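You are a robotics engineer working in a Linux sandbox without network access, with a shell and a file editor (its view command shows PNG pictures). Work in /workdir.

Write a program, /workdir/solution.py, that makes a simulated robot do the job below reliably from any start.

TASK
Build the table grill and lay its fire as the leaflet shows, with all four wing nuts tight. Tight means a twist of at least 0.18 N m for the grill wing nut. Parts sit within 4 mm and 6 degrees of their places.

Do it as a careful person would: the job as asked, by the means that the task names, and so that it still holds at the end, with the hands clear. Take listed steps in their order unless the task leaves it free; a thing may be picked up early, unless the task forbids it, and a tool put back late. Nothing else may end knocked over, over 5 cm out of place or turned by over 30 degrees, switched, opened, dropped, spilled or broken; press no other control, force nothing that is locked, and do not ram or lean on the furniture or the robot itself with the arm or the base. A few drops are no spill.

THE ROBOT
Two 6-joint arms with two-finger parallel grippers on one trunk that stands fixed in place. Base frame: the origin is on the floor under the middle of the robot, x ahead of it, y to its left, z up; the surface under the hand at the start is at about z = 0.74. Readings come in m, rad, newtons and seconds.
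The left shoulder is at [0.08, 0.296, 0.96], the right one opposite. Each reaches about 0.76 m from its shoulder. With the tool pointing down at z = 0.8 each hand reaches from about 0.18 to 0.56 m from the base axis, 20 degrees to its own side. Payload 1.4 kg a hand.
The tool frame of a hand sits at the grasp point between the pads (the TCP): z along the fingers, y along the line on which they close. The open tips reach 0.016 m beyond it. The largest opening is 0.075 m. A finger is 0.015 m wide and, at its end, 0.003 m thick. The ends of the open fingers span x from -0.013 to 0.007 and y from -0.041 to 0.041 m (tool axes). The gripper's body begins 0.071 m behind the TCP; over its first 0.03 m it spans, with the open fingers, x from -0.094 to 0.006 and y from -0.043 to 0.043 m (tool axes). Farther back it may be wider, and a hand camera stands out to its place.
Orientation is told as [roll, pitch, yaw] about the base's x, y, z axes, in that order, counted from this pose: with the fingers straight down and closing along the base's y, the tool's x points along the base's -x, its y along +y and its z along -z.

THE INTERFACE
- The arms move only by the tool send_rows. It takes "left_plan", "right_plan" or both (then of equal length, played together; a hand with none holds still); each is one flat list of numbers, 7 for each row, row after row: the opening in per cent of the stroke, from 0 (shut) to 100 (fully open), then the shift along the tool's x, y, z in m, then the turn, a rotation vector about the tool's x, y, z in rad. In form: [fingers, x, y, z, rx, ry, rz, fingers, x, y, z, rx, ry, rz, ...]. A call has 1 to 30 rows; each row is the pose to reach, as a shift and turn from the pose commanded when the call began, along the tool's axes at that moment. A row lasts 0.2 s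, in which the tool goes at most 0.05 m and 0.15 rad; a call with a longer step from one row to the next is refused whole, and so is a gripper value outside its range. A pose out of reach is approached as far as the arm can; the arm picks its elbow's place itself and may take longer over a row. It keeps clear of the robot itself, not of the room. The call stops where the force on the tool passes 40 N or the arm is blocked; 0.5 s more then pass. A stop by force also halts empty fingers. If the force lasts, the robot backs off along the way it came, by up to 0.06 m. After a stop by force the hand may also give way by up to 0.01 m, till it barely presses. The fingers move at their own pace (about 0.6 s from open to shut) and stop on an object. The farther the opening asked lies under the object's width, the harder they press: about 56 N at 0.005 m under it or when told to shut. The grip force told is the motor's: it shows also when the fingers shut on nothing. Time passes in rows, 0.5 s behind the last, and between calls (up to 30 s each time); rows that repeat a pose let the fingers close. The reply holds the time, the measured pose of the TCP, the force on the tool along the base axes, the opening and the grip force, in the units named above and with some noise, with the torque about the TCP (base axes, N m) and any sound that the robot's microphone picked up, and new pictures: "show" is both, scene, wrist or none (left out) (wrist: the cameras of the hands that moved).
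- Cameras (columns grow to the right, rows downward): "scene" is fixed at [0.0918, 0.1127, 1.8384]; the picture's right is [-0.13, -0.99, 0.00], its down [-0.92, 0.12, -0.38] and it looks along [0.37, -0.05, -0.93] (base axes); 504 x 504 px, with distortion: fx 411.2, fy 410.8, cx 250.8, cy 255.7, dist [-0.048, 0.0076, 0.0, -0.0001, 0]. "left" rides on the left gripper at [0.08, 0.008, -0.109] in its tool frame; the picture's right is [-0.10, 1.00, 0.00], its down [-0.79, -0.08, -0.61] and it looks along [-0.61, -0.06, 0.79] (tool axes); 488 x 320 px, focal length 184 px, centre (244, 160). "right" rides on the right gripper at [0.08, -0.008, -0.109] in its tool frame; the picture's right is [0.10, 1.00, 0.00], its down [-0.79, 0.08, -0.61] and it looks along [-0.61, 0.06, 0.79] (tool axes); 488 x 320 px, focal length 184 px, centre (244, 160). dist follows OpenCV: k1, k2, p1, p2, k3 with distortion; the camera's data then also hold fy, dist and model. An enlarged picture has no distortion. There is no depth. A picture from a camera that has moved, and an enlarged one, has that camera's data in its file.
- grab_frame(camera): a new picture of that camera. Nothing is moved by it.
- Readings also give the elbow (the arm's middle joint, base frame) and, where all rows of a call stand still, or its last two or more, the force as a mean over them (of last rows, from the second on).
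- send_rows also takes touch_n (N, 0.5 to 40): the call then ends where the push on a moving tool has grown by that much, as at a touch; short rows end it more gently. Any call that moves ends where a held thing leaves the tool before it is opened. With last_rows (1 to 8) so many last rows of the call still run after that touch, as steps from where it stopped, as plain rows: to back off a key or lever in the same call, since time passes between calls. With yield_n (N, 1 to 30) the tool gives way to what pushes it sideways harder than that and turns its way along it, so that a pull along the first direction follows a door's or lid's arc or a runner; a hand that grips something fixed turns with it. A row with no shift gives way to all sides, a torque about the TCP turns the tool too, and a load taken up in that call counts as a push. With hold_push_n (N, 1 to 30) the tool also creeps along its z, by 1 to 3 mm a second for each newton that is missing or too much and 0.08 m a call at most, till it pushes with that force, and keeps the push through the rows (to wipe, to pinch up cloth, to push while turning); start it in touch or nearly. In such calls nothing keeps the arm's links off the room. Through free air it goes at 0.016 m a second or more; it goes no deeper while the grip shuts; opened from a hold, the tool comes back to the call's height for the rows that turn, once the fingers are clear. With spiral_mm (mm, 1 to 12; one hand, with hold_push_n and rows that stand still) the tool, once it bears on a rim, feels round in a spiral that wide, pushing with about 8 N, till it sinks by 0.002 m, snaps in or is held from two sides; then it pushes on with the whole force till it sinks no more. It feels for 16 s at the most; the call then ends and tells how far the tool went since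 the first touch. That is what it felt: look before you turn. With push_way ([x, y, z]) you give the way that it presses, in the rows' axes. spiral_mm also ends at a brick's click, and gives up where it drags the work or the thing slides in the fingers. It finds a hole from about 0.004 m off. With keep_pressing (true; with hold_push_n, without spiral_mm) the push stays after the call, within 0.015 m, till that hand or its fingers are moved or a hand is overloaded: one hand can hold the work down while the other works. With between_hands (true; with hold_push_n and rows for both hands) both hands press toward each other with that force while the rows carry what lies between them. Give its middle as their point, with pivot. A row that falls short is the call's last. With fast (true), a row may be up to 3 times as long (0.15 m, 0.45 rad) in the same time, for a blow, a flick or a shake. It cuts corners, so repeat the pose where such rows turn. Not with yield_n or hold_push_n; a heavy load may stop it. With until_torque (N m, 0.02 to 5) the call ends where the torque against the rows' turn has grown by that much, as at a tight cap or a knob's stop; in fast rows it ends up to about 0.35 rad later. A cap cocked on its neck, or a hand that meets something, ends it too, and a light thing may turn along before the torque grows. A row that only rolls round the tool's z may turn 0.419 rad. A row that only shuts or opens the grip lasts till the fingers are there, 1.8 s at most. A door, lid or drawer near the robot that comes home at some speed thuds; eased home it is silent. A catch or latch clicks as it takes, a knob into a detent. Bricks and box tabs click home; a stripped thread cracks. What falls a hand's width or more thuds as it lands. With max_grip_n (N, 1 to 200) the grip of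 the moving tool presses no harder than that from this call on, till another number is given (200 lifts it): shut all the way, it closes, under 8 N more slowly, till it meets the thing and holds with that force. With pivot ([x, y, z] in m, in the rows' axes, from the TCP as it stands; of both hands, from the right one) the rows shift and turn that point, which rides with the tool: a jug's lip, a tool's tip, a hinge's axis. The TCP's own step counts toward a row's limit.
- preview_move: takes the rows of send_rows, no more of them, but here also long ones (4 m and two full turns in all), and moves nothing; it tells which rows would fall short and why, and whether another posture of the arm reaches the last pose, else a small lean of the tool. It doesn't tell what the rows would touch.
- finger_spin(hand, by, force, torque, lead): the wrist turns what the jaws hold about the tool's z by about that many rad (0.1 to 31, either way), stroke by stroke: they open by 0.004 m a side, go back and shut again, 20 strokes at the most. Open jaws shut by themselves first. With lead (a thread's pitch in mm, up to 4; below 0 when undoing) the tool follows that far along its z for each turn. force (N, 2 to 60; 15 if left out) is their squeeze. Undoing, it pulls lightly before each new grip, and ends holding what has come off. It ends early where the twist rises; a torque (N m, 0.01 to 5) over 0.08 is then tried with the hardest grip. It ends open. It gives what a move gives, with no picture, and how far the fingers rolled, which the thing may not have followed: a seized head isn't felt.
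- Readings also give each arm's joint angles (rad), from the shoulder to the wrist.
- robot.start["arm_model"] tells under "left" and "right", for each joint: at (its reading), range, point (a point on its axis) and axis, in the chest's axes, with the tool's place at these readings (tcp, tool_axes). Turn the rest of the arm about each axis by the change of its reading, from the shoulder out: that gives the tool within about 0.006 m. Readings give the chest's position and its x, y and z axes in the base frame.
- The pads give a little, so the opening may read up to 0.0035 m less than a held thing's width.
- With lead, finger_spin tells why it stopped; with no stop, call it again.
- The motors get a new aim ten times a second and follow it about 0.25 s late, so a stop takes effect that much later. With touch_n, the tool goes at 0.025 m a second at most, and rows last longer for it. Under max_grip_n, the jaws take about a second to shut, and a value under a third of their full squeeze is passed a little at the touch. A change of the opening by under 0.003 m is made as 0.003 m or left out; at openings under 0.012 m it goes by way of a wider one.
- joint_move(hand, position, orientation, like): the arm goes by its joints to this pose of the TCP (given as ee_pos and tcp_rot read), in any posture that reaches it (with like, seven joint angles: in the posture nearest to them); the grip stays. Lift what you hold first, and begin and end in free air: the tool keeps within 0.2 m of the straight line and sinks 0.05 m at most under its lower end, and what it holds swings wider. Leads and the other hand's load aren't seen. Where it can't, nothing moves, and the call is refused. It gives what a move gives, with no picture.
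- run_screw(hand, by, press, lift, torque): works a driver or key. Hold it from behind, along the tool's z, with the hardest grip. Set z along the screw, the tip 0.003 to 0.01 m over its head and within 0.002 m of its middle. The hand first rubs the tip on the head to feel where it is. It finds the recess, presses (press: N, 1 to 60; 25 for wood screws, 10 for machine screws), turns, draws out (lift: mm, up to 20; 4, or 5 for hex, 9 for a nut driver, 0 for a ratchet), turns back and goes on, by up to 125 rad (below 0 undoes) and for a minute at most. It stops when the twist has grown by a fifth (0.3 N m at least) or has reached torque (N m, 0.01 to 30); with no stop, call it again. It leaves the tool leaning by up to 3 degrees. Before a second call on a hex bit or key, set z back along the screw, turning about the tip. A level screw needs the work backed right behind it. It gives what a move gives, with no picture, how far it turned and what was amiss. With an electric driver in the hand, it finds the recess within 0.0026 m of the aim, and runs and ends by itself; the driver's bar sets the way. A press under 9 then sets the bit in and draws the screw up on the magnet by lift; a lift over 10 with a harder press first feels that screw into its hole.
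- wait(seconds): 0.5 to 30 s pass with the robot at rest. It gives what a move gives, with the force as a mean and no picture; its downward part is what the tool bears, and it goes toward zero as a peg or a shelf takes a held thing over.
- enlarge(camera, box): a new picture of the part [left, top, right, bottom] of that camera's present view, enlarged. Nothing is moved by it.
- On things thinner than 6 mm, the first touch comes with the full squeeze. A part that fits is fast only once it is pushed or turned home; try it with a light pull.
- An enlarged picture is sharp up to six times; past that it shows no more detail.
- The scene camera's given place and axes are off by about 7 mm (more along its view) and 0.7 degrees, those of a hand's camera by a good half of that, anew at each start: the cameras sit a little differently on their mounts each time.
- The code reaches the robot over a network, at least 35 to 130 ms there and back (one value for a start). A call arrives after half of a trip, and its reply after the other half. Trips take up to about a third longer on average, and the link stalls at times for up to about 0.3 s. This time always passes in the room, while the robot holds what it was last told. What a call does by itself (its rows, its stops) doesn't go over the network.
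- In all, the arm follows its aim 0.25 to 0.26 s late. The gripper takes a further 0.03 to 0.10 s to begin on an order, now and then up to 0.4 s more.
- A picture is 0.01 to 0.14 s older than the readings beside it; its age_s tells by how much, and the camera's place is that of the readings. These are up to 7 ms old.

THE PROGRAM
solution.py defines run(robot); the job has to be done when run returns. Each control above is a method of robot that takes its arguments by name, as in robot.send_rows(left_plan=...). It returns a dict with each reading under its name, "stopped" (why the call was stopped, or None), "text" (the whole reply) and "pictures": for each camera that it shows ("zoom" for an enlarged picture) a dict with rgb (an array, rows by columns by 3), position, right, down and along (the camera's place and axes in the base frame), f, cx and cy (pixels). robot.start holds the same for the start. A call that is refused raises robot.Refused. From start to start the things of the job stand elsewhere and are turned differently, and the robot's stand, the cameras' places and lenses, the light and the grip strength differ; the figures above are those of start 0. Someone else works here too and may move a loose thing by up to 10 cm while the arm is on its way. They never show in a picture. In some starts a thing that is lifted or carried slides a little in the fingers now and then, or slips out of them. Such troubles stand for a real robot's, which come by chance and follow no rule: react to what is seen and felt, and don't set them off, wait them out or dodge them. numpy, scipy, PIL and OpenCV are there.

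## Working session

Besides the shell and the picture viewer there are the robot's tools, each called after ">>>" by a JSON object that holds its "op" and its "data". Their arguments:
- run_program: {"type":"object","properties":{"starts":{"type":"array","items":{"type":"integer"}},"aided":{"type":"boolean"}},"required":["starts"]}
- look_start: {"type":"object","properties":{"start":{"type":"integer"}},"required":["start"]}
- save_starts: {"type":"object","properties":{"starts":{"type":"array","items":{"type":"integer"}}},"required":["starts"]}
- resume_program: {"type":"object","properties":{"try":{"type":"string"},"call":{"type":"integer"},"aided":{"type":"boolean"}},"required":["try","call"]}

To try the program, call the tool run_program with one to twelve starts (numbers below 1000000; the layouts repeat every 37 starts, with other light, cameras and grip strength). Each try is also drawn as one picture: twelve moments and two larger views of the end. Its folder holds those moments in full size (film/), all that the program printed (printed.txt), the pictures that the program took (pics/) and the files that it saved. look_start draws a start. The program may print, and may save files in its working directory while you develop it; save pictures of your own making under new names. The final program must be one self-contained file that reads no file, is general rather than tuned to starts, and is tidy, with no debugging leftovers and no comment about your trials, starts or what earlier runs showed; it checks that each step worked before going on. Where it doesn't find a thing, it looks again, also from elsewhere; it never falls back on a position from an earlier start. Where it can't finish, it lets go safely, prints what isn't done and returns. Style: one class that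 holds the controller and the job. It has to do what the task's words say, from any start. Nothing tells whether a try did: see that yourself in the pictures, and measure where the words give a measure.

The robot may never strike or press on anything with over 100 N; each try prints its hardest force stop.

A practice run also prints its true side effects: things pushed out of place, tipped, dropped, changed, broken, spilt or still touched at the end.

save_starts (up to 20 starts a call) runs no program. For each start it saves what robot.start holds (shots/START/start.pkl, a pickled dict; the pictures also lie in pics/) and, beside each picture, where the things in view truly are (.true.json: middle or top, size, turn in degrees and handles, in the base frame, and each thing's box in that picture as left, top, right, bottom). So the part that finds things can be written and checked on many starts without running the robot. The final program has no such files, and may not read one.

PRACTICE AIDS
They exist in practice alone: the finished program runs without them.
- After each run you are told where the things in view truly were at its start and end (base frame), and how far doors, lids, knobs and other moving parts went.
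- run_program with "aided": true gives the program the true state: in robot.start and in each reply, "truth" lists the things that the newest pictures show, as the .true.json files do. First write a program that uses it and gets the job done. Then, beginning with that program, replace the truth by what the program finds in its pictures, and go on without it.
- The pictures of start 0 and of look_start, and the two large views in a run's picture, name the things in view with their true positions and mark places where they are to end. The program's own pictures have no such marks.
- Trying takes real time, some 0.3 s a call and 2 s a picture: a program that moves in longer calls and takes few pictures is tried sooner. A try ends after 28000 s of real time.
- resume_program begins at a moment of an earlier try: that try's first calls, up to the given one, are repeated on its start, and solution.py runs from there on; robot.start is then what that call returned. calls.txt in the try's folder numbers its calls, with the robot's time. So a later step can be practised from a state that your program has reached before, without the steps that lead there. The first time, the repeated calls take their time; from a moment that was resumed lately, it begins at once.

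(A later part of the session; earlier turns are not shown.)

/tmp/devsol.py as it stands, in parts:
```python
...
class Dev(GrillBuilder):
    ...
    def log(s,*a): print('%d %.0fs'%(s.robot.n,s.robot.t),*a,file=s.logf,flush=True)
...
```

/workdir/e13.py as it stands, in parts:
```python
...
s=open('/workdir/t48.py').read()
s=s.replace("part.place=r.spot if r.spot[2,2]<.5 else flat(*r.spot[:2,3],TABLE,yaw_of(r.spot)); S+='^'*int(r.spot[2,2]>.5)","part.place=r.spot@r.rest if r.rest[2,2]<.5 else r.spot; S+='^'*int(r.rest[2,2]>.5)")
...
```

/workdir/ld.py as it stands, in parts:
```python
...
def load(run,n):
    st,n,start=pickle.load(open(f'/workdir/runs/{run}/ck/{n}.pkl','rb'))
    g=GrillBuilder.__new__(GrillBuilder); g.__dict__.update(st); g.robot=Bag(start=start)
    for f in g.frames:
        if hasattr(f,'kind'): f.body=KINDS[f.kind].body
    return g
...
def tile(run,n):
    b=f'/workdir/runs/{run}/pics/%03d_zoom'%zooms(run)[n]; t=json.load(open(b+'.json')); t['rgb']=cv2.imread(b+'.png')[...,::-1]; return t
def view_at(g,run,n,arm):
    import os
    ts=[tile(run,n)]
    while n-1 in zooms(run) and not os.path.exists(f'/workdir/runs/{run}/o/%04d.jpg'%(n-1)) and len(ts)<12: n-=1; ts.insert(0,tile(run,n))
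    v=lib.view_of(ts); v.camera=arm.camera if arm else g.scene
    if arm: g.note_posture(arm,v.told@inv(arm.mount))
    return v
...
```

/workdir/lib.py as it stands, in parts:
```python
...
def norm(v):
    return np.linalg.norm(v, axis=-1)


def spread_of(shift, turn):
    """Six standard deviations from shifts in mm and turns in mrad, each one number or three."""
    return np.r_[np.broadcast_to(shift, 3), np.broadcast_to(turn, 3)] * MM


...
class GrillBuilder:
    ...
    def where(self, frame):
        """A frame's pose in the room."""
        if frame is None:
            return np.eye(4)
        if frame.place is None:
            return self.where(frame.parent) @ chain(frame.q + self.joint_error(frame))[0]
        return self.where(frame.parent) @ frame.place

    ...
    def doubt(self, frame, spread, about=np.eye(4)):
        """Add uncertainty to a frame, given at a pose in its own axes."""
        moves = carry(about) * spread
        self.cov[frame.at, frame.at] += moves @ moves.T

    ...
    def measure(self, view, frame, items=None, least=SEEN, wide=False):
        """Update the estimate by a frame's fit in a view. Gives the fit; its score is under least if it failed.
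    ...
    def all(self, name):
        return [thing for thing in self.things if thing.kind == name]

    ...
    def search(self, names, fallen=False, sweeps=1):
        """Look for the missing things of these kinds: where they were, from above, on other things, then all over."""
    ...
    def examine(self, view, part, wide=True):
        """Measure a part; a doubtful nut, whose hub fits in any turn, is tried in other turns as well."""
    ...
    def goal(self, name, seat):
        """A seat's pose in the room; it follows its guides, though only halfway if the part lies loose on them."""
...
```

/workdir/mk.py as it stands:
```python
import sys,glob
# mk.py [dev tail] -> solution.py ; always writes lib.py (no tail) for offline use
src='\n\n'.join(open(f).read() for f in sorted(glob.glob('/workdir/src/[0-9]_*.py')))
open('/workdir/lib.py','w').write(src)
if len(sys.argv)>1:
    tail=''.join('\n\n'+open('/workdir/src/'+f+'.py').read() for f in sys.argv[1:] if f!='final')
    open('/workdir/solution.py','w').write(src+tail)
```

```bash
cd /workdir && sed -n 1,42p src/7_plan.py && cat src/dev_show.py && n=$(grep -n "PLAN log" runs/070_start111/log.txt | head -1 | cut -d: -f1) && sed -n "$n,\$p" runs/070_start111/log.txt | grep -E "PLAN|held|lower|RESULT|sitting" | sed -E 's/  */ /g' | cut -c1-150 | head -34
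```

```text
    # ------------------------------------------------------------ planning

    def loose(self, name):
        return [part for part in self.all(name) if part.seat is None]

    def due(self, name):
        """The loose parts of a kind that may be taken next; any that lie on the grill come first."""
        back, size = inv(self.plate.place), self.plate.body.high[:2]
        loose = self.loose(name)
        return [part for part in loose if (abs(apply(back, self.corners(part)))[:, :2] < size).all(1).any()] or loose

    def seats(self, name):
        """The free seats of a kind of part as poses on the foot plate, each in all the turns that will do."""
        base = self.all("bowl")[0].seat @ flat(0, 0, -0.026) if name == "shield" else np.eye(4)
        taken = [part.seat for part in self.all(name) if part.seat is not None]
        spots = [base @ pose(np.array(spot) * MM) for spot in KINDS[name].seats]
        spots = [spot for spot in spots if all(norm((spot - other)[:3, 3]) > 0.01 for other in taken)]
        if name == "bowl" and spots:  # its pockets go to the back unless the arms can hardly work there
            back, front = sorted(turns_of("plate", spots[0]), key=lambda spot: -(self.plate.place @ spot)[0, 1])
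            spots = [back if self.shield_cost(back) < self.shield_cost(front) + 4 else front]
        return [turns_of(name, spot) for spot in spots]

    def guides(self, name, seat):
        """The parts that decide where exactly a seat is."""
        if name in ("bowl", "handle", "nut"):
            reach = 0.2 if name == "bowl" else 0.06
            return [leg for leg in self.all("leg") if norm((leg.seat - seat)[:2, 3]) < reach]
        return self.all({"pan": "", "leg": "", "log": "grate", "lighter": "grate"}.get(name, "bowl"))

    def goal(self, name, seat):
        """A seat's pose in the room; it follows its guides, though only halfway if the part lies loose on them."""
        guides, shift = self.guides(name, seat), np.eye(4)
        if name in ("bowl", "handle", "nut"):
            due, found = [np.array([apply(getattr(leg, field), STUD_TIP) for leg in guides]) * (1, 1, 0)
                          for field in ("seat", "place")]
            arms = due - due.mean(0)
            yaw = np.cross(arms, found - found.mean(0))[:, 2].sum() / max((arms ** 2).sum(), 1e-9)
            shift = flat(*found.mean(0), yaw) @ pose(-due.mean(0))
        elif guides:
            shift = step(unstep(guides[0].place @ inv(guides[0].seat)) * (1 if KINDS[name].guided else 0.5))
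        return self.where(self.plate) @ shift @ seat

def show(d,plan):
    T=d.where(plan.part)@plan.take; U=(d.goal(plan.part.kind,plan.seat) if getattr(plan,'seat',None) is not None else getattr(plan,'spot',plan.part.place))@plan.hold
    d.log('PLAN',plan.part.name,plan.arm.name,'cost %.1f'%plan.cost,'seat',plan.seat[:2,3]*1000 if getattr(plan,'seat',None) is not None else 'table','pad',apply(plan.hold,PAD)*1000,'tilt %.0f'%np.degrees(np.arcsin(-T[2,0])),'yaws %.0f %.0f'%(np.degrees(yaw_of(T@DOWN)),np.degrees(yaw_of(U@DOWN))),'%.0f %.0f'%(plan.opening*1000,plan.release*1000),'lean %.2f'%rotvec(inv(plan.hold)@plan.take)[0],'from',d.where(plan.part)[:2,3]*1000)
def off(d,plan,tag): d.log('  ',tag,d.offset(plan.arm,plan.seat)*1000,'F',d.robot.last[plan.arm.name+'_contact_force'])
1426 1443s PLAN log 30 right cost 2.0 seat [0. 0.] pad [ 0. 0. 15.] tilt 22 yaws -96 90 70 63 lean 0.00 from [ 280.1 -309.2]
1440 1459s held [-0.3 0.4 -1.6 -7.8 4.7 -6.8] w49.4
1465 1477s lower [ 0. 0. -3.] -> [ 0.2 -0.8 0.9 -4. 0.6 3.7] F5 
1470 1481s sitting [('log', 0.79, True)]
1470 1481s RESULT [ 0.7 1. 0.3 -2.3 -0.4 1.1] 
1470 1481s PLAN log 31 right cost 0.7 seat [52. 0.] pad [ 0. 0. 15.] tilt 15 yaws -84 90 70 63 lean 0.00 from [ 358.9 -365.1]
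1481 1497s held [ 0.3 0.2 -1.2 3. -2.5 1.4] w49.4
1497 1510s PLAN log 20 right cost 0.1 seat table pad [ 0. 0. 15.] tilt 8 yaws -23 0 70 70 lean 0.00 from [ 438.2 -353.5]
1509 1526s held [ 0.1 0.2 -0.7 5. 0.8 -0.8] w49.4
1516 1538s PLAN log 20 right cost 0.7 seat [52. 0.] pad [ 0. 0. 15.] tilt 8 yaws 0 90 70 63 lean 0.00 from [339.4 59.9]
1526 1546s held [-0.7 -0.3 -1.7 1.1 7.2 -2.9] w49.4
1542 1560s lower [ 0. 0. -3.] -> [ 0.8 -0.7 1.6 -3. -5.6 -3.4] F6 
1547 1564s sitting [('log', 0.88, True)]
1547 1564s RESULT [-1. -0.8 0.1 -1.2 -2.8 -3.2] 
1547 1564s PLAN log 35 right cost 10.1 seat table pad [ 0. 1.8 16.4] tilt 53 yaws 21 -60 52 52 lean 0.00 from [ 391.8 -355.1]
1558 1580s held [ 0.5 -0. 0.3 9.7 -18. -1.7] w31.5
1565 1592s PLAN log 35 left cost 0.0 seat [-52. 0.] pad [ 0. 0. 15.] tilt 0 yaws 30 -90 70 63 lean 0.00 from [281.2 3.4]
1577 1611s held [ 0.1 -0.2 -1.2 -0.4 5.3 2. ] w49.4
1591 1624s lower [ 0. 0. -3.] -> [-0.3 2.5 2.8 4. -1.3 1.1] F3 
1603 1632s lower [ 0.2 -1.5 -3. ] -> [ 0.2 1.1 2.8 13.7 -0.7 -2.6] F5 
1608 1636s sitting [('log', 0.66, True)]
1608 1636s RESULT [ 0.5 -0.7 0.4 1.9 4.6 7.5] 
1608 1636s PLAN lighter 33 left cost 1.0 seat [26. 0.] pad [ 0. 0. 24.] tilt 0 yaws 52 -90 38 31 lean 0.00 from [ 293.3 -184.3]
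1621 1654s held [ -1.8 0.1 3.6 -20.4 -14.4 2.9] w16.9
1645 1672s lower [ 0. 0. -3.] -> [-0.6 -0.2 2.1 -1.9 -4.5 -9.2] F4 
1650 1677s sitting [('lighter', 0.76, True)]
1650 1677s RESULT [ 1. 0.7 0.7 -3.7 -1. -8.7] 
1650 1677s PLAN lighter 32 right cost 0.0 seat table pad [ 0. 0. 24.] tilt -0 yaws -38 135 38 38 lean 0.00 from [ 302.4 -245.5]
1663 1699s held [ 0.2 -0. 0.6 -10.4 11.1 -1. ] w16.9
1670 1711s PLAN lighter 32 left cost 0.1 seat [-26. 0.] pad [ 0. 0. 24.] tilt 8 yaws 45 -90 38 38 lean 0.00 from [339.7 -1.5]
1681 1731s held [-2.2 0. -1.9 1.2 0.6 -1.1] w16.9
1696 1744s lower [ 0. 0. -3.] -> [-0.3 -0.2 0.4 -4. -5.1 2.1] F3 
1701 1748s sitting [('lighter', 0.8, True)]
1701 1748s RESULT [-0.2 -0.4 0.3 0.3 2.1 3.4] 
```

```bash
cd /workdir && sed -n 49,228p src/5_job.py
```

```text
    def where(self, frame):
        """A frame's pose in the room."""
        if frame is None:
            return np.eye(4)
        if frame.place is None:
            return self.where(frame.parent) @ chain(frame.q + self.joint_error(frame))[0]
        return self.where(frame.parent) @ frame.place

    @staticmethod
    def joint_error(joints):
        return (joints.errors * error_weights(joints.q)).sum(0)

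    def influence(self, frame):
        """How each of the filter's errors moves a frame, as a step of the room."""
        if frame is None:
            return np.zeros((6, len(self.cov)))
        moves = self.influence(frame.parent)
        if frame.place is None:
            _, points, axes = chain(frame.q + self.joint_error(frame))
            turns = carry(self.where(frame.parent)) @ np.c_[np.cross(points, axes), axes].T
            moves[:, frame.at] = np.hstack([turns * weights for weights in error_weights(frame.q)])
        else:
            moves[:, frame.at] = carry(self.where(frame))
        return moves

    def correct(self, change):
        for frame in self.frames:
            if frame.place is None:
                frame.errors = frame.errors + change[frame.at].reshape(4, 6)
            else:
                frame.place = frame.place @ step(change[frame.at])

    def doubt(self, frame, spread, about=np.eye(4)):
        """Add uncertainty to a frame, given at a pose in its own axes."""
        moves = carry(about) * spread
        self.cov[frame.at, frame.at] += moves @ moves.T

    def put(self, frame, parent, place, spread, about=np.eye(4)):
        """Start the estimate of a frame anew."""
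        frame.parent, frame.place = parent, place
        self.cov[frame.at] = self.cov[:, frame.at] = 0
        self.doubt(frame, spread, about)

    def lay(self, thing, place, within=3):
        """Start the estimate of a thing anew as lying on the table, within so many mm of a pose."""
        self.put(thing, None, place, spread_of((within, within, 0.2), (2, 2, 50)), pose(turn=place[:3, :3].T))

    def note_posture(self, arm, told):
        """Take a new reading of the tool; the passing joint errors fade with the way that was gone."""
        joints = arm.joints
        q = joints_for(inv(arm.foot) @ told)
        if np.isnan(q).any():
            return
        keep = np.repeat(np.exp(-abs(q - joints.q).sum() / np.array([np.inf, np.inf, 1.0, 0.006])), 6)
        joints.q, joints.errors = q, joints.errors * keep.reshape(4, 6)
        self.cov[joints.at] *= keep[:, None]
        self.cov[:, joints.at] *= keep
        self.cov[joints.at, joints.at] += np.diag(JOINT_ERRORS.ravel() ** 2 * (1 - keep ** 2))

    # ------------------------------------------------------------ seeing

    def picture(self, camera, box, zoom):
        """A view of a box of a camera's picture, pieced together from enlargements."""
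        size = np.array(self.robot.start["pictures"][camera.name]["rgb"].shape[1::-1])
        low, high = np.clip(box, 0, size)
        tile = np.ceil(size / np.clip((size / np.maximum(high - low, 1)).min(), zoom, 5.9))
        spare = np.maximum(tile - (high - low), 0) / 2
        first, last = np.clip([low - spare, high + spare - tile], 0, size - tile)
        counts = np.ceil((last - first - 4).clip(0) / (tile - 6)).astype(int) + 1
        tiles = [self.robot.enlarge(camera=camera.name, box=[int(n) for n in (u, v, u + tile[0], v + tile[1])])
                 ["pictures"]["zoom"] for u in np.linspace(first[0], last[0], counts[0])
                 for v in np.linspace(first[1], last[1], counts[1])]
        view = view_of(tiles)
        view.camera = camera
        for arm in self.arms:
            if camera is arm.camera:
                self.note_posture(arm, view.told @ inv(arm.mount))
        return view

    def picture_of(self, camera, points, margin=0.008, zoom=1.9):
        """A view that holds these points of the room as far as the camera sees them."""
        lens = self.robot.start["pictures"][camera.name]
        seen = apply(inv(self.where(camera)), points)
        pixels = project(Bag(f=lens["f"], centre=np.array([lens["cx"], lens["cy"]])), seen)
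        border = margin * lens["f"] / max(seen[:, 2].mean(), 0.1) + 2
        low, high = pixels.min(0) - border, pixels.max(0) + border
        if camera is not self.scene:
            high[1] = min(high[1], 240)
        return self.picture(camera, (low, high), zoom)

    def screens(self, camera, without=()):
        """What may stand in a camera's way: the things and the hands."""
        back = inv(self.where(camera))
        found = [(thing.body, back @ self.where(thing), 0.0003) for thing in self.things if thing not in without]
        for arm in self.arms:
            tool = back @ self.where(arm.tool)
            if arm.tool not in without:
                found += [(body, tool @ place, 0.001) for body, place in zip(FINGERS, finger_places(arm.width))]
                found.append((HOUSING if camera is arm.camera else PALM, tool, 0.002))
            if camera is not arm.camera and not arm.parked:
                _, points, axes = chain(arm.joints.q)
                for start, end in zip(points[1:3], points[2:4]):
                    along = (end - start) / norm(end - start)
                    limb = pose(start, np.c_[along, axes[1], np.cross(along, axes[1])])
                    found.append((LIMB, back @ arm.foot @ limb, 0))
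        return found

    def group(self, thing):
        """A thing with all that rides on it."""
        return [thing] + [other for other in self.things if other.parent is thing]

    def pinched(self, frame):
        """Whether a frame is the shield, held by its faces: its hand sees it on edge, and it can only slide flat."""
        return any(arm.held is frame and frame.kind == "shield" and arm.width < 0.02 for arm in self.arms)

    def fit(self, view, frame, items, screens):
        """Fit items to a view, within what the estimate allows for their frame."""
        eye, T = self.where(view.camera), self.where(frame)
        moves = carry(inv(T)) @ (self.influence(frame) - self.influence(view.camera))
        corners = np.vstack([apply(place, body.box) for body, place in items])
        ray = np.r_[corners.mean(0) - apply(inv(T), eye[:3, 3]), 0, 0, 0]
        size = norm(np.ptp(corners, axis=0))
        # The models are good to a tenth of a millimetre or two, which tells the more on the distance.
        blur = 0.0002 + 0.0003 * norm(ray)
        noise = np.diag(np.r_[[blur] * 3, [blur / size] * 3] ** 2) + np.outer(ray, ray) * (blur / size) ** 2
        if self.pinched(frame) and frame.parent is view.camera.parent:
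            noise += np.diag(spread_of((10, 0, 10), (0, 200, 0)) ** 2)
        spread = np.linalg.cholesky(moves @ self.cov @ moves.T + noise)
        fit = align(view, items, inv(eye) @ T, spread, screens)
        fit.gain = self.cov @ moves.T @ np.linalg.inv(spread).T
        fit.step = spread @ fit.moved
        return fit

    def measure(self, view, frame, items=None, least=SEEN, wide=False):
        """Update the estimate by a frame's fit in a view. Gives the fit; its score is under least if it failed.

        With wide, a doubtful fit is tried again as if the thing had shifted and the arm erred more than is usual.
        """
        members = [frame] if items else self.group(frame)
        items = items or [(part.body, np.eye(4) if part is frame else part.place) for part in members]
        screens = self.screens(view.camera, members)
        fit = self.fit(view, frame, items, screens)
        if wide and fit.score < 0.7:
            before = self.cov.copy()
            self.unsettle(frame, view.camera)
            second = self.fit(view, frame, items, screens)
            if second.score > max(fit.score + 0.07, least) and len(second.points) > 0.6 * len(fit.points):
                fit = second
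            else:
                self.cov = before
        # After a long step the fit is repeated, since the filter is linear only over short ones.
        if fit.score >= least and (norm(fit.step[:3]) > 0.004 or norm(fit.step[3:]) > 0.03):
            self.correct(fit.gain @ fit.moved)
            fit = self.fit(view, frame, items, self.screens(view.camera, members))
        if fit.score >= least:
            self.correct(fit.gain @ fit.moved)
            self.cov -= fit.gain @ (np.eye(6) - np.linalg.inv(fit.information)) @ fit.gain.T
        return fit

    def unsettle(self, thing, camera):
        """Allow for a thing's having slid in the fingers or on its support, and for an unusual error of the arm."""
        for arm in self.arms:
            if thing is arm.held:
                spread = spread_of((3, 1, 3), (50, 100, 50)) * (ALONG_PADS if self.pinched(thing) else 1)
                return self.doubt(thing, spread, inv(thing.place) @ pose(PAD))
        spread = spread_of(2, 50) if thing.parent else spread_of((3, 3, 0.2), (2, 2, 40))
        self.doubt(thing, spread, pose(turn=self.where(thing)[:3, :3].T))
        for arm in self.arms:
            if camera is arm.camera:
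                slow = arm.joints.at.start + np.arange(12, 18)
                self.cov[slow, slow] += 0.008 ** 2

    def corners(self, *things):
        return np.vstack([apply(self.where(thing), thing.body.box) for thing in things])

    def look(self, camera, thing, margin=0.008):
        """Picture a thing and measure it. Gives the fit."""
        return self.measure(self.picture_of(camera, self.corners(thing), margin), thing, wide=True)

    # ------------------------------------------------------------ moving
```

```bash
cd /workdir && cat ld.py && cat > t96.py <<'E'
import glob,re,numpy as np
np.set_printoptions(precision=1,suppress=True,linewidth=160)
V=lambda s:np.array([float(x) for x in s.split()])
rows=[]
for r in sorted(glob.glob('runs/06[017]_*')+glob.glob('runs/070_*')):
    cur=None
    for l in open(r+'/log.txt'):
        if ' PLAN ' in l:
            w=l.split(); cur=None
            if w[3] in('log','lighter','rack') and 'table' not in l:
                b=re.findall(r'\[([^\]]*)\]',l); m=re.search(r'tilt (\S+) yaws (\S+) (\S+) (\S+) (\S+)',l)
                cur=dict(run=r[5:],n=w[0],kind=w[3],arm=w[5],seat=V(b[0])[0],pad=V(b[1]),tilt=float(m[1]),yaw=float(m[3]),rel=float(m[5]),k=0)
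        elif cur and ' held ' in l: cur['w']=float(l.split('w')[-1])
        elif cur and ' lower ' in l: cur['low']=V(re.findall(r'\[([^\]]*)\]',l)[1]); cur['k']+=1
        elif cur and 'RESULT' in l: cur['res']=V(re.findall(r'\[([^\]]*)\]',l)[0]); rows.append(cur); cur=None
        elif cur and 'does not sit' in l: cur['res']=np.full(6,np.nan); rows.append(cur); cur=None
for name,sel in (('log end',lambda c:c['kind']=='log' and c['w']>40),('log side',lambda c:c['kind']=='log' and c['w']<40),('lighter',lambda c:c['kind']=='lighter'),('rack',lambda c:c['kind']=='rack')):
    R=np.array([c['res'] for c in rows if sel(c)]); L=np.array([c['low'] for c in rows if sel(c)]); ok=~np.isnan(R[:,0])
    print(name,len(R),'failed',(~ok).sum(),'rms res',np.sqrt((R[ok,:3]**2).mean(0)),'rms low(room)',np.sqrt((L[:,:3]**2).mean(0)),'n>2,2.5',(np.hypot(*R[ok,:2].T)>2).sum(),(np.hypot(*R[ok,:2].T)>2.5).sum())
for c in rows:
    if c['kind']!='rack' and not np.hypot(*c['res'][:2])<2.1: print(c['run'],c['n'],c['kind'],c['arm'][0],c['seat'],'t',c['tilt'],'y',c['yaw'],'w',c['w'],c['rel'],c['k'],c['low'][:3],c['res'][:3])
E
python3 t96.py
```

```text
import sys,pickle; sys.path.insert(0,'/workdir')
import importlib, numpy as np, subprocess
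subprocess.run(['python3','/workdir/mk.py'],capture_output=True)
import lib
from lib import *
np.set_printoptions(precision=1,suppress=True,linewidth=200)
def load(run,n):
    st,n,start=pickle.load(open(f'/workdir/runs/{run}/ck/{n}.pkl','rb'))
    g=GrillBuilder.__new__(GrillBuilder); g.__dict__.update(st); g.robot=Bag(start=start)
    for f in g.frames:
        if hasattr(f,'kind'): f.body=KINDS[f.kind].body
    return g
import json,functools
@functools.cache
def zooms(run):
    import os
    p=sorted(int(f.split('_')[0]) for f in os.listdir(f'/workdir/runs/{run}/pics') if f.endswith('zoom.json'))
    return dict(zip((int(l.split()[0]) for l in open(f'/workdir/runs/{run}/calls.txt') if 'enlarge' in l),p))
def tile(run,n):
    b=f'/workdir/runs/{run}/pics/%03d_zoom'%zooms(run)[n]; t=json.load(open(b+'.json')); t['rgb']=cv2.imread(b+'.png')[...,::-1]; return t
def view_at(g,run,n,arm):
    import os
    ts=[tile(run,n)]
    while n-1 in zooms(run) and not os.path.exists(f'/workdir/runs/{run}/o/%04d.jpg'%(n-1)) and len(ts)<12: n-=1; ts.insert(0,tile(run,n))
    v=lib.view_of(ts); v.camera=arm.camera if arm else g.scene
    if arm: g.note_posture(arm,v.told@inv(arm.mount))
    return v
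def overlay(view,fits,path):
    im=(255*(np.clip(view.rgb,0,255)/255.)**.7).astype(np.uint8)[...,::-1].copy()
    for f in fits:
        for p,w in zip(project(view,apply(f.T,f.points)),f.fits):
            cv2.circle(im,tuple((p*16).round().astype(int).tolist()),8,(0,255,0) if w>.3 else (255,0,255),-1,cv2.LINE_AA,4)
    cv2.imwrite(path,im)
log end 130 failed 2 rms res [1.2 1.1 0.8] rms low(room) [0.8 1.1 1.8] n>2,2.5 27 9
log side 1 failed 0 rms res [0.  1.2 1.1] rms low(room) [0.  0.2 1.7] n>2,2.5 0 0
lighter 84 failed 1 rms res [1.1 1.1 0.6] rms low(room) [0.8 0.7 1.1] n>2,2.5 16 8
rack 41 failed 0 rms res [1.  1.1 0.3] rms low(room) [0.8 0.7 0.7] n>2,2.5 7 0
060_start25 1220 log l 52.0 t 15.0 y -84.0 w 49.3 58.0 8 [ 2.1 -0.4  2.1] [1.2 1.9 1.4]
060_start25 1495 lighter l -26.0 t -0.0 y -84.0 w 16.8 38.0 4 [ 2.9 -1.3  0.4] [nan nan nan]
060_start26 1236 log r 0.0 t 23.0 y 77.0 w 49.4 63.0 3 [1.7 0.2 1.2] [ 0.4 -3.1  0.7]
060_start27 1521 log l 52.0 t -0.0 y -94.0 w 49.4 63.0 2 [-0.2  1.1  1.1] [-1.8  2.2  0.5]
060_start27 1585 log r -52.0 t 0.0 y 87.0 w 49.5 63.0 1 [ 0.5 -0.5  0.9] [-0.  -3.1  0.6]
060_start27 1612 lighter r 26.0 t 7.0 y 87.0 w 17.0 38.0 4 [1.4 1.1 0.8] [ 2.5 -2.9  0.4]
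060_start27 1813 lighter r -26.0 t 0.0 y 87.0 w 16.8 31.0 1 [ 1.  -0.7  1.2] [ 3.8 -0.2  0.3]
060_start28 1415 log l -52.0 t 0.0 y -86.0 w 49.2 63.0 4 [-0.1  0.2  1.3] [2.4 1.4 0.2]
060_start28 1463 lighter r 26.0 t 15.0 y 94.0 w 16.8 38.0 2 [0.5 0.5 1.1] [2.5 1.1 0.6]
060_start28 1499 lighter l -26.0 t 7.0 y -86.0 w 16.8 38.0 2 [0.1 0.7 0.6] [-2.   1.4  0.5]
060_start30 1240 log l 52.0 t 8.0 y -90.0 w 49.5 63.0 5 [0.7 1.7 2. ] [-1.5  1.7  0.9]
060_start31 1402 log r 52.0 t 0.0 y 92.0 w 49.3 63.0 1 [-1.3 -0.7  1.1] [-1.5  1.6  0.4]
060_start31 1433 lighter r -26.0 t -0.0 y 92.0 w 16.6 31.0 2 [-0.6 -0.7  1. ] [0.2 2.3 0.9]
060_start34 1174 log r -52.0 t 15.0 y 97.0 w 49.4 70.0 4 [0.6 0.4 1.8] [ 2.4 -0.7  1.2]
060_start34 1228 log r 0.0 t 8.0 y 97.0 w 49.4 63.0 2 [-0.3  0.2  1.4] [2.4 0.2 1.1]
060_start34 1338 lighter r -26.0 t 7.0 y 97.0 w 16.8 31.0 2 [0.6 0.6 0.8] [1.7 2.  0.7]
060_start34 1398 lighter r 26.0 t 0.0 y 97.0 w 16.7 38.0 2 [1.6 0.7 0.9] [-3.1  0.5  0.6]
060_start35 1205 log l 0.0 t 8.0 y -83.0 w 49.4 63.0 3 [ 3.2 -0.1  2. ] [nan nan nan]
060_start36 1291 log l 52.0 t 0.0 y -93.0 w 49.2 63.0 11 [-0.4  2.4  2.8] [-1.3 -2.5  1. ]
060_start36 1481 lighter l 26.0 t 0.0 y 87.0 w 16.8 38.0 2 [-1.1 -0.5 -0.4] [-1.9  1.3  0.2]
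061_start38 1373 log l -52.0 t 23.0 y -93.0 w 49.6 63.0 3 [ 0.3 -1.   1.6] [2.3 0.5 1.4]
061_start45 2126 log l 0.0 t 8.0 y -97.0 w 49.3 63.0 3 [ 1.7 -0.4  2.5] [0.3 2.1 0.1]
061_start58 1999 log l 52.0 t 0.0 y -90.0 w 49.4 63.0 2 [0.4 1.5 1.3] [2.3 0.  0.9]
061_start59 1731 lighter l -26.0 t -7.0 y 92.0 w 17.0 26.0 2 [0.5 1.6 1. ] [ 0.2 -2.5  0.4]
061_start61 1160 log r -52.0 t 22.0 y 91.0 w 49.5 63.0 2 [0.6 0.4 1.3] [nan nan nan]
061_start61 1442 lighter l -26.0 t -8.0 y -89.0 w 16.8 38.0 2 [ 1.1 -1.   1.9] [-0.6 -2.8  0.5]
061_start61 1485 lighter r 26.0 t 7.0 y 91.0 w 16.8 38.0 1 [ 0.9 -0.1  0.1] [-1.9  1.1  0.3]
061_start64 1339 log r 52.0 t 15.0 y 86.0 w 49.4 70.0 2 [-0.3  0.7  2.9] [2.1 0.1 1.2]
061_start64 1400 log r 0.0 t 8.0 y 86.0 w 49.4 63.0 1 [0.5 1.  1.8] [ 2.1 -0.5  0.9]
067_start77 1589 log r 0.0 t 8.0 y 88.0 w 49.4 63.0 1 [-0.2 -0.7  1.9] [-2.2  0.6  0.8]
067_start77 1960 log l 0.0 t 7.0 y -93.0 w 49.4 63.0 2 [ 1.1 -0.3  2. ] [-2.4 -1.3  0.7]
067_start82 1669 log l 52.0 t 0.0 y -98.0 w 49.3 63.0 7 [1.  1.6 2.1] [-2.3  0.2  0.2]
067_start91 1701 log l 0.0 t 8.0 y -95.0 w 49.5 63.0 3 [ 1.5 -0.7  1.2] [1.2 1.8 0.3]
067_start91 1872 log l -52.0 t 0.0 y 85.0 w 49.5 63.0 4 [ 1.4 -1.5  2.5] [-2.  -1.9  0.4]
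070_start124 1315 log l 52.0 t 23.0 y -73.0 w 49.3 63.0 1 [1.4 0.3 1.2] [0.8 2.2 1.4]
070_start126 1545 log r 0.0 t 15.0 y 96.0 w 49.3 63.0 2 [1.  0.8 2.1] [ 2.8 -1.2  1.3]
070_start126 1675 log l -52.0 t 0.0 y -84.0 w 49.3 63.0 14 [-0.8  1.9  2.1] [2.2 1.  0.6]
070_start126 1941 log l 0.0 t -0.0 y -84.0 w 49.3 63.0 1 [-0.5  1.   2.3] [2.3 1.  1.2]
070_start129 1402 log l 52.0 t 22.0 y -87.0 w 49.4 63.0 1 [ 1.2 -0.9  1.8] [1.  2.2 1.2]
070_start129 1545 log l -52.0 t 0.0 y -87.0 w 49.4 63.0 3 [0.1 1.9 2. ] [ 2.  -1.5  0.8]
070_start129 1597 lighter l -26.0 t -8.0 y 93.0 w 16.7 26.0 2 [0.9 0.6 1.3] [-0.8 -2.6  0.4]
070_start130 1523 lighter l -26.0 t 8.0 y -82.0 w 17.1 38.0 1 [ 0.2 -0.6  1.2] [-1.8  1.3  0.6]
```

```bash
cd /workdir && grep -n "def examine" -A32 src/6_find.py; grep -n "def visit" -A26 src/6_find.py; sed -n 138,172p src/3_vision.py; sed -n 281,348p src/5_job.py
```

```text
227:    def examine(self, view, part, wide=True):
228-        """Measure a part; a doubtful nut, whose hub fits in any turn, is tried in other turns as well."""
229-        fit = self.measure(view, part, least=KINDS[part.kind].seen, wide=wide)
230-        if part.kind == "nut" and fit.score < 0.63 and len(fit.points):
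231-            places = [part.place @ flat(0, 0, 0, turn) for turn in np.arange(-4, 4) * PI / 8]
232-            return self.best_of(view, part, places, spread_of(1.5, (0, 0, 120)))
233-        return fit
110:    def visit(self, target, distance):
111-        """Bring the free hand's camera that is best placed for it over a point. Gives its arm, if one gets there."""
112-        choices = [(*found, arm) for arm in self.arms if not arm.held
113-                   for found in islice(self.viewpoints(arm, target, distance), 1)]
114-        if not choices:
115-            return None
116-        _, tool, arm = min(choices, key=lambda choice: choice[0])
117-        self.open_to(arm, STROKE)
118-        self.travel(arm, tool)
119-        return arm
120-
121-    def scan(self, spot, names=(), least=0.6, fallen=False, lodged=False):
122-        """Check the things round a spot of the table with a hand's camera, and look for missing ones there."""
123-        arm = self.visit(np.r_[spot[:2], TABLE], 0.32)
124-        if not arm:
125-            return
126-        view, lost = self.picture(arm.camera, ((0, 0), (488, 300)), 1.9), []
127-        near = [thing for thing in self.things if thing.parent is None and thing.kind not in ("trunk", "leaflet")
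128-                and norm(thing.place[:2, 3] - spot[:2]) < 0.2]
129-        for thing in near:
130-            fit = self.measure(view, thing, least=0.55, wide=True)
131-            shown = exposure(view, thing.kind, fit.T, self.screens(view.camera, self.group(thing)))
132-            if fit.score < 0.42 and shown == 1 and not self.drawn_on(thing):
133-                lost.append(thing.kind)
134-                if thing is not self.plate:
135-                    self.forget(thing)
136-        self.gather(view, set(names) & {"leaflet"}, least)
def align(view, items, start, spread, screens=(), gap=4.0):
    """Move a frame (given in the camera's) till the edges of the items in it match the picture.

    Items are (body, pose in the frame); spread (6 x 6) maps unit normal numbers to likely steps of the frame.
    """
    T, moved = start, np.zeros(6)
    for widths in (None, (2.5, 2, 1.5, 1.5, 1.2, 1.2), (1.2, 1, 0.8, 0.8, 0.8)):
        points, tangent = [], []
        for i, (body, place) in enumerate(items):
            others = [(b, T @ p, -0.00015) for j, (b, p) in enumerate(items) if j != i]
            index = visible_edges(view, body, T @ place, [*others, *screens], gap)
            points.append(apply(place, body.points[index]))
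            tangent.append(body.tangent[index] @ place[:3, :3].T)
        points, tangent = np.vstack(points), np.vstack(tangent)
        if len(points) < 12:
            return Bag(T=start, score=0.0, points=points[:0], fits=points[:0, 0], moved=moved * 0)
        if widths is None:
            moved = coarse_step(view, points, tangent, T, spread)
        else:
            strength, slope = edge_profiles(view, points, tangent, T, 7)
            (offset, merit), slope = peaks_of(strength), slope @ spread
            moved, fits, information = refine((offset + (slope @ moved)[:, None], merit), slope, moved, widths)
        T = start @ step(spread @ moved)
    return Bag(T=T, score=float(fits.mean()), points=points, fits=fits, moved=moved, information=information)


# ---------------------------------------------------------------- finding things on the table

WORK_AREA = np.array([(0.13, -0.62), (0.84, 0.74)])
SWEEP = np.array([(0.6, 0.04), (0.6, -0.15), (0.6, -0.36), (0.42, -0.36), (0.25, -0.36), (0.25, -0.1), (0.42, -0.1),
                  (0.42, 0.18), (0.25, 0.18), (0.25, 0.46), (0.42, 0.46), (0.6, 0.46), (0.6, 0.24)])
ASKEW = spread_of((4, 4, 6), 150)
LOOKALIKES = {"bowl": [flat(0, 0, 0, PI)], "leg stand": [flat(x, 0, 0) for x in (0.044, -0.044)],
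              "leaflet": [flat(0, y, 0) for y in (0.045, -0.045, 0.09, -0.09)]}

    def drive(self, arm, postures, speed=1.0, learn=0.3, force=(0, 0, 0), **options):
        """Follow a path of postures; each moving joint is aimed ahead by what its friction holds it back."""
        if arm.aim is None:
            self.anchor(arm)
        arm.parked = False
        start = trail = arm.joints.q
        aims, play = [], 0.0012
        for q in paced([start, *postures], speed):
            trail = np.clip(trail, q - play, q + play)
            aims.append(q + arm.bias + arm.friction * (q - trail) / play + bearing(q, force))
        stopped = self.send(arm, aims, **options)
        if not stopped:
            miss = np.where(abs(q - start) > 0.01, q - arm.joints.q, 0).clip(-0.05 * learn, 0.05 * learn)
            arm.bias = np.clip(arm.bias + learn * miss, -0.06, 0.06)
            if not arm.held:
                arm.friction = np.clip(arm.friction + 0.1 * miss * (q - trail) / play, 0.4 * FRICTION, 2 * FRICTION)
        return stopped

    def straight(self, arm, tool, start=None):
        """Postures along the straight way of the tool to a pose."""
        start = self.where(arm.tool) if start is None else start
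        way = unstep(inv(start) @ tool)
        count = int(max(norm(way[:3]) / 0.01, norm(way[3:]) / 0.08)) + 1
        return self.posture(arm, between(start, tool, np.arange(1, count + 1) / count))

    def move(self, arm, tool, speed=0.5, **options):
        """Move the tool straight to a pose."""
        postures = self.straight(arm, tool)
        if leeway(postures).min() < -0.03:
            raise RuntimeError(f"the {arm.name} arm cannot reach its aim")
        return self.drive(arm, postures, speed, **options)

    def nudge(self, arm, tool, points, upward):
        """Bring points of the tool's frame to where that pose has them, by as few joints as pays."""
        _, pivots, axes = chain(arm.joints.q + self.joint_error(arm.joints))
        back = inv(self.where(arm.base))
        here = apply(back @ self.where(arm.tool), points)
        weights = np.array([1, 1, upward]) / np.sqrt(len(points))
        miss = ((apply(back @ tool, points) - here) * weights).ravel()
        levers = np.array([(np.cross(axis, here - pivot) * weights).ravel() for pivot, axis in zip(pivots, axes)]).T
        choices = []
        for joints in (np.arange(1, 64)[:, None] >> np.arange(6)) & 1:
            used = levers * joints
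            change = np.linalg.solve(used.T @ used + 0.01 ** 2 * np.eye(6), used.T @ miss)
            change = (np.clip(arm.joints.q + change, *LIMITS) - arm.joints.q) * joints
            choices.append((norm(miss - used @ change) ** 2 + ((used * LANDING) ** 2).sum() / 2, change))
        return self.drive(arm, [arm.joints.q + min(choices, key=lambda choice: choice[0])[1]])

    def miss(self, arm, tool, points, upward):
        """How far points of the tool's frame are at most from where that pose has them."""
        return norm((apply(tool, points) - apply(self.where(arm.tool), points)) * (1, 1, upward)).max()

    def settle(self, arm, tool, points, within, upward=1.0, tries=5):
        """Nudge till no point is farther than this from its place. Tells whether that was so from the first."""
        for done in range(tries):
            miss = self.miss(arm, tool, points, upward)
            if miss < within:
                return done == 0
            if done == 1 and miss > 0.003:
                self.anchor(arm)
            self.nudge(arm, tool, points, upward)
        return False

    def set_fingers(self, arm, opening, **options):
        arm.opening = float(np.clip(opening, 0, STROKE))
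        if arm.aim is None:
            self.anchor(arm)
        return self.send(arm, [arm.aim], **options)
```

```bash
cd /workdir && cat > t97.py <<'E'
from ld import *
import glob,re,os
V=lambda s:np.array([float(x) for x in s.split()])
rows=[]
for r in sorted(glob.glob('runs/067_*')+glob.glob('runs/070_*')):
    cur=None
    for l in open(r+'/log.txt'):
        w=l.split()
        if ' PLAN ' in l:
            cur=None
            if w[3] in('log','lighter') and 'table' not in l: cur=dict(run=r[5:],name=w[3]+' '+w[4],kind=w[3],arm=w[5])
        elif cur and ' lower ' in l: cur['low']=V(re.findall(r'\[([^\]]*)\]',l)[1])
        elif cur and 'RESULT' in l:
            g=load(r[5:],w[0]); p=[t for t in g.things if t.name==cur['name']][0]
            cur['res']=(g.where(p)-g.goal(p.kind,p.seat))[:3,3]*1000; gr=g.all('grate')[0]
            cur['gr']=(g.where(gr)-g.where(g.plate)@gr.seat)[:3,3]*1000; cur['sd']=np.sqrt(np.diag(g.cov)[p.at][:3])*1000; cur['gsd']=np.sqrt(np.diag(g.cov)[gr.at][:3])*1000
            rows.append(cur); cur=None
for k in('log','lighter'):
    c=[c for c in rows if c['kind']==k]; L=np.array([x['low'][:3] for x in c]); R=np.array([x['res'] for x in c])
    rms=lambda a:np.sqrt((a**2).mean(0)).round(2).tolist()
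    print(k,len(c),'low',L.mean(0),rms(L),'res',R.mean(0),rms(R),'diff',(R-L).mean(0),rms(R-L),'grate',rms(np.array([x['gr'] for x in c])),'sd',rms(np.array([x['sd'] for x in c])),rms(np.array([x['gsd'] for x in c])))
    print(np.sort(np.hypot(*R[:,:2].T))[-12:])
# the final inspection, with and without fresh doubt
for r in sorted(glob.glob('runs/067_*')+glob.glob('runs/070_*')):
    L=[l for l in open(r+'/log.txt') if 'CHECKPOINT' in l]; i=[k for k,l in enumerate(L) if 'DONE lighter' in l]
    if not i: continue
    a,b=int(L[i[0]-1].split()[0]),int(L[i[0]].split()[0]); g0=load(r[5:],a); g1=load(r[5:],b); g=load(r[5:],a)
    t=tile(r[5:],b); arm=min(zip(g.arms,g1.arms),key=lambda x:norm(g1.where(x[1].camera)[:3,3]-t['position']))
    for x,y in zip(g.arms,g1.arms):
        x.width,x.parked=y.width,y.parked
        if x is not arm[0]: x.joints.q=y.joints.q
    v=view_at(g,r[5:],b,arm[0]); ps=g.all('grate')+g.all('log')+g.all('lighter')
    for p in ps: g.doubt(p,spread_of((1.5,1.5,0.3),(5,5,25)))
    g.measure(v,g.plate,least=.45,wide=True)
    for p in ps: g.examine(v,p)
    o=lambda g:np.array([(p.place-p.seat)[:2,3]*1000 for p in g.all('grate')+sorted(g.all('log'),key=lambda p:p.seat[0,3])])
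    print(r[9:].ljust(9),' '.join('%4.1f,%4.1f>%4.1f,%4.1f>%4.1f,%4.1f |'%(*x,*y,*z) for x,y,z in zip(o(g0),o(g1),o(g))))
E
timeout 500 python3 t97.py
```

```text
log 63 low [0.2 0.  1.8] [0.74, 1.14, 1.9] res [ 0.2 -0.1  0.6] [0.87, 0.94, 0.67] diff [-0.  -0.1 -1.2] [0.4, 0.67, 1.36] grate [0.86, 1.13, 0.4] sd [0.77, 0.65, 0.91] [0.14, 0.12, 0.16]
[1.6 1.6 1.7 1.7 1.7 1.8 2.  2.  2.1 2.1 2.2 2.2]
lighter 40 low [-0.   0.1  1.1] [0.61, 0.64, 1.26] res [-0.   0.1  0.5] [0.68, 0.74, 0.58] diff [-0.   0.  -0.6] [0.24, 0.47, 0.87] grate [0.88, 1.07, 0.43] sd [0.95, 1.03, 1.24] [0.1, 0.07, 0.1]
[1.2 1.2 1.3 1.3 1.3 1.3 1.4 1.4 1.5 1.6 1.8 2.2]
start101   0.4, 0.1> 0.4, 0.1> 0.4, 0.0 | -0.3, 0.5>-0.6, 0.5>-0.7, 0.7 |  0.9, 0.1>-0.5, 0.2>-0.6, 0.2 |  1.1, 0.0> 1.1, 0.1> 1.0, 0.3 |
start75   -0.2, 0.4>-0.2, 0.4>-0.1, 0.4 | -1.2,-0.5>-1.0,-0.4>-0.7,-0.3 | -0.1,-1.6>-0.5,-1.6>-0.5,-1.7 |  0.9, 0.3> 1.3, 0.8> 1.9, 1.2 |
start77   -2.3, 0.4>-2.3, 0.4>-1.7, 0.3 | -2.4,-1.3>-2.6,-1.3>-2.9,-1.3 | -2.4,-1.3>-2.6,-1.4>-2.7,-1.4 | -0.7, 0.7>-0.5, 0.8>-0.3, 0.8 |
start78   -1.0,-0.6>-1.0,-0.6>-0.7,-0.5 | -1.1, 0.0>-1.4, 0.1>-1.5, 0.3 | -0.2,-0.8> 0.3,-0.7> 0.4,-0.6 |  0.1,-1.2>-0.0,-1.2>-0.2,-1.2 |
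start81   -0.0,-1.4>-0.0,-1.4> 0.2,-1.5 | -0.6,-1.0>-0.6,-1.0>-0.6,-0.9 |  1.2,-1.2> 1.2,-1.1> 1.2,-1.0 |  0.9,-0.8> 0.9,-0.8> 0.8,-0.7 |
start82    1.5,-0.6> 1.5,-0.6> 1.5,-0.6 |  1.0,-1.2> 0.6,-1.4> 0.2,-1.4 |  0.3, 0.3> 0.3, 0.4> 0.2, 0.4 |  2.3,-0.2> 2.4,-0.1> 2.3,-0.1 |
start84    0.0,-0.1> 0.0,-0.1>-0.3, 0.1 | -1.6, 0.1>-1.5,-0.1>-1.6,-0.6 |  0.6,-0.6> 0.6,-2.0> 0.9,-0.5 |  0.8,-0.9> 0.4,-0.9> 0.4,-1.3 |
start85   -0.7,-0.0>-0.7,-0.0>-0.8, 0.0 | -1.5,-1.2>-1.4,-1.2>-1.6,-1.1 | -1.4, 0.9> 0.7, 0.6> 0.6, 0.6 | -0.0,-0.8>-0.1,-0.9>-0.3,-0.9 |
start90    0.2,-0.6> 0.2,-0.6>-0.2,-0.9 | -0.7,-0.6>-0.8,-0.7>-0.8,-0.7 | -0.5,-0.5>-0.4,-0.4>-0.3,-0.2 |  1.1,-1.5> 1.3,-1.5> 1.4,-1.6 |
start91   -1.3, 0.2>-1.3, 0.2>-1.2, 0.4 | -2.0,-1.9>-2.3,-1.9>-2.5,-2.1 | -1.2,-1.8>-1.3,-1.8>-1.5,-1.8 |  0.8, 0.4> 0.8, 0.5> 0.8, 0.5 |
start95    0.8,-1.8> 0.8,-1.8>-0.1,-2.0 | -0.4,-0.5>-0.9,-0.6>-1.2,-0.7 | -0.0, 0.1>-0.2, 0.1>-0.4, 0.1 |  1.8,-0.0> 1.8, 0.2> 1.6, 0.4 |
start111   0.3, 0.5> 0.3, 0.5> 0.3,-0.3 | -0.5, 0.7>-0.4, 0.6>-0.2, 0.6 |  0.7, 1.0> 0.2, 0.9> 0.1, 0.9 |  1.0, 0.8> 1.1, 0.7> 1.1, 0.7 |
start113  -1.2, 0.4>-1.2, 0.4>-1.3, 0.5 | -1.0, 1.2>-1.5, 1.1>-1.8, 1.2 | -0.3, 1.4>-0.2, 1.3>-0.1, 1.4 | -0.6, 1.2> 0.1, 1.2> 0.5, 1.0 |
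start117   0.2,-0.2> 0.2,-0.2>-1.2, 0.0 | -1.1, 0.3>-0.7, 0.3>-0.7, 0.3 |  1.1, 0.2> 0.5, 0.1>-0.5,-0.1 |  1.0, 1.1> 1.0, 1.2> 0.9, 1.3 |
start120  -0.2,-0.7>-0.2,-0.7>-0.0,-1.2 | -1.6,-0.9>-1.0,-0.5>-0.7,-0.1 | -0.8,-0.4>-0.3,-0.3>-0.1,-0.1 |  1.0, 0.0> 0.8, 0.1> 0.6, 0.2 |
start123  -1.2,-0.8>-1.2,-0.8>-0.7,-0.9 | -1.9,-0.4>-2.0,-0.5>-1.8,-0.6 |  0.3, 0.3> 0.4, 0.6> 0.8, 0.8 | -1.2, 0.3> 0.3, 0.5> 1.0, 0.6 |
start124  -0.0, 0.6>-0.0, 0.6> 1.8, 0.8 |  1.1,-0.7> 0.7,-0.8> 0.3,-1.1 | -0.6,-0.9>-0.5,-0.9> 0.8,-0.8 |  0.8, 2.3> 1.7, 2.4> 3.5, 2.4 |
start126  -1.8,-0.5>-1.8,-0.5>-1.5,-0.6 | -2.2,-1.1>-2.3,-1.1>-2.0,-0.9 | -2.3,-1.0>-0.8,-0.5>-1.4,-0.6 | -0.7, 0.5>-0.6, 0.5>-0.5, 0.6 |
start129  -1.7, 1.9>-1.7, 1.9>-1.6, 2.0 | -2.0, 1.5>-2.2, 1.4>-2.1, 1.3 | -0.5, 1.7>-0.4, 1.6>-0.2, 1.6 |  1.0, 2.2> 1.2, 2.1> 1.3, 2.0 |
start130   1.6, 1.5> 1.6, 1.5> 1.2, 1.4 |  0.2, 0.5> 0.4, 0.4> 0.6, 0.3 |  1.3, 1.3> 1.5, 1.3> 1.7, 1.4 |  1.9,-0.4> 2.1,-0.4> 2.3,-0.5 |
```

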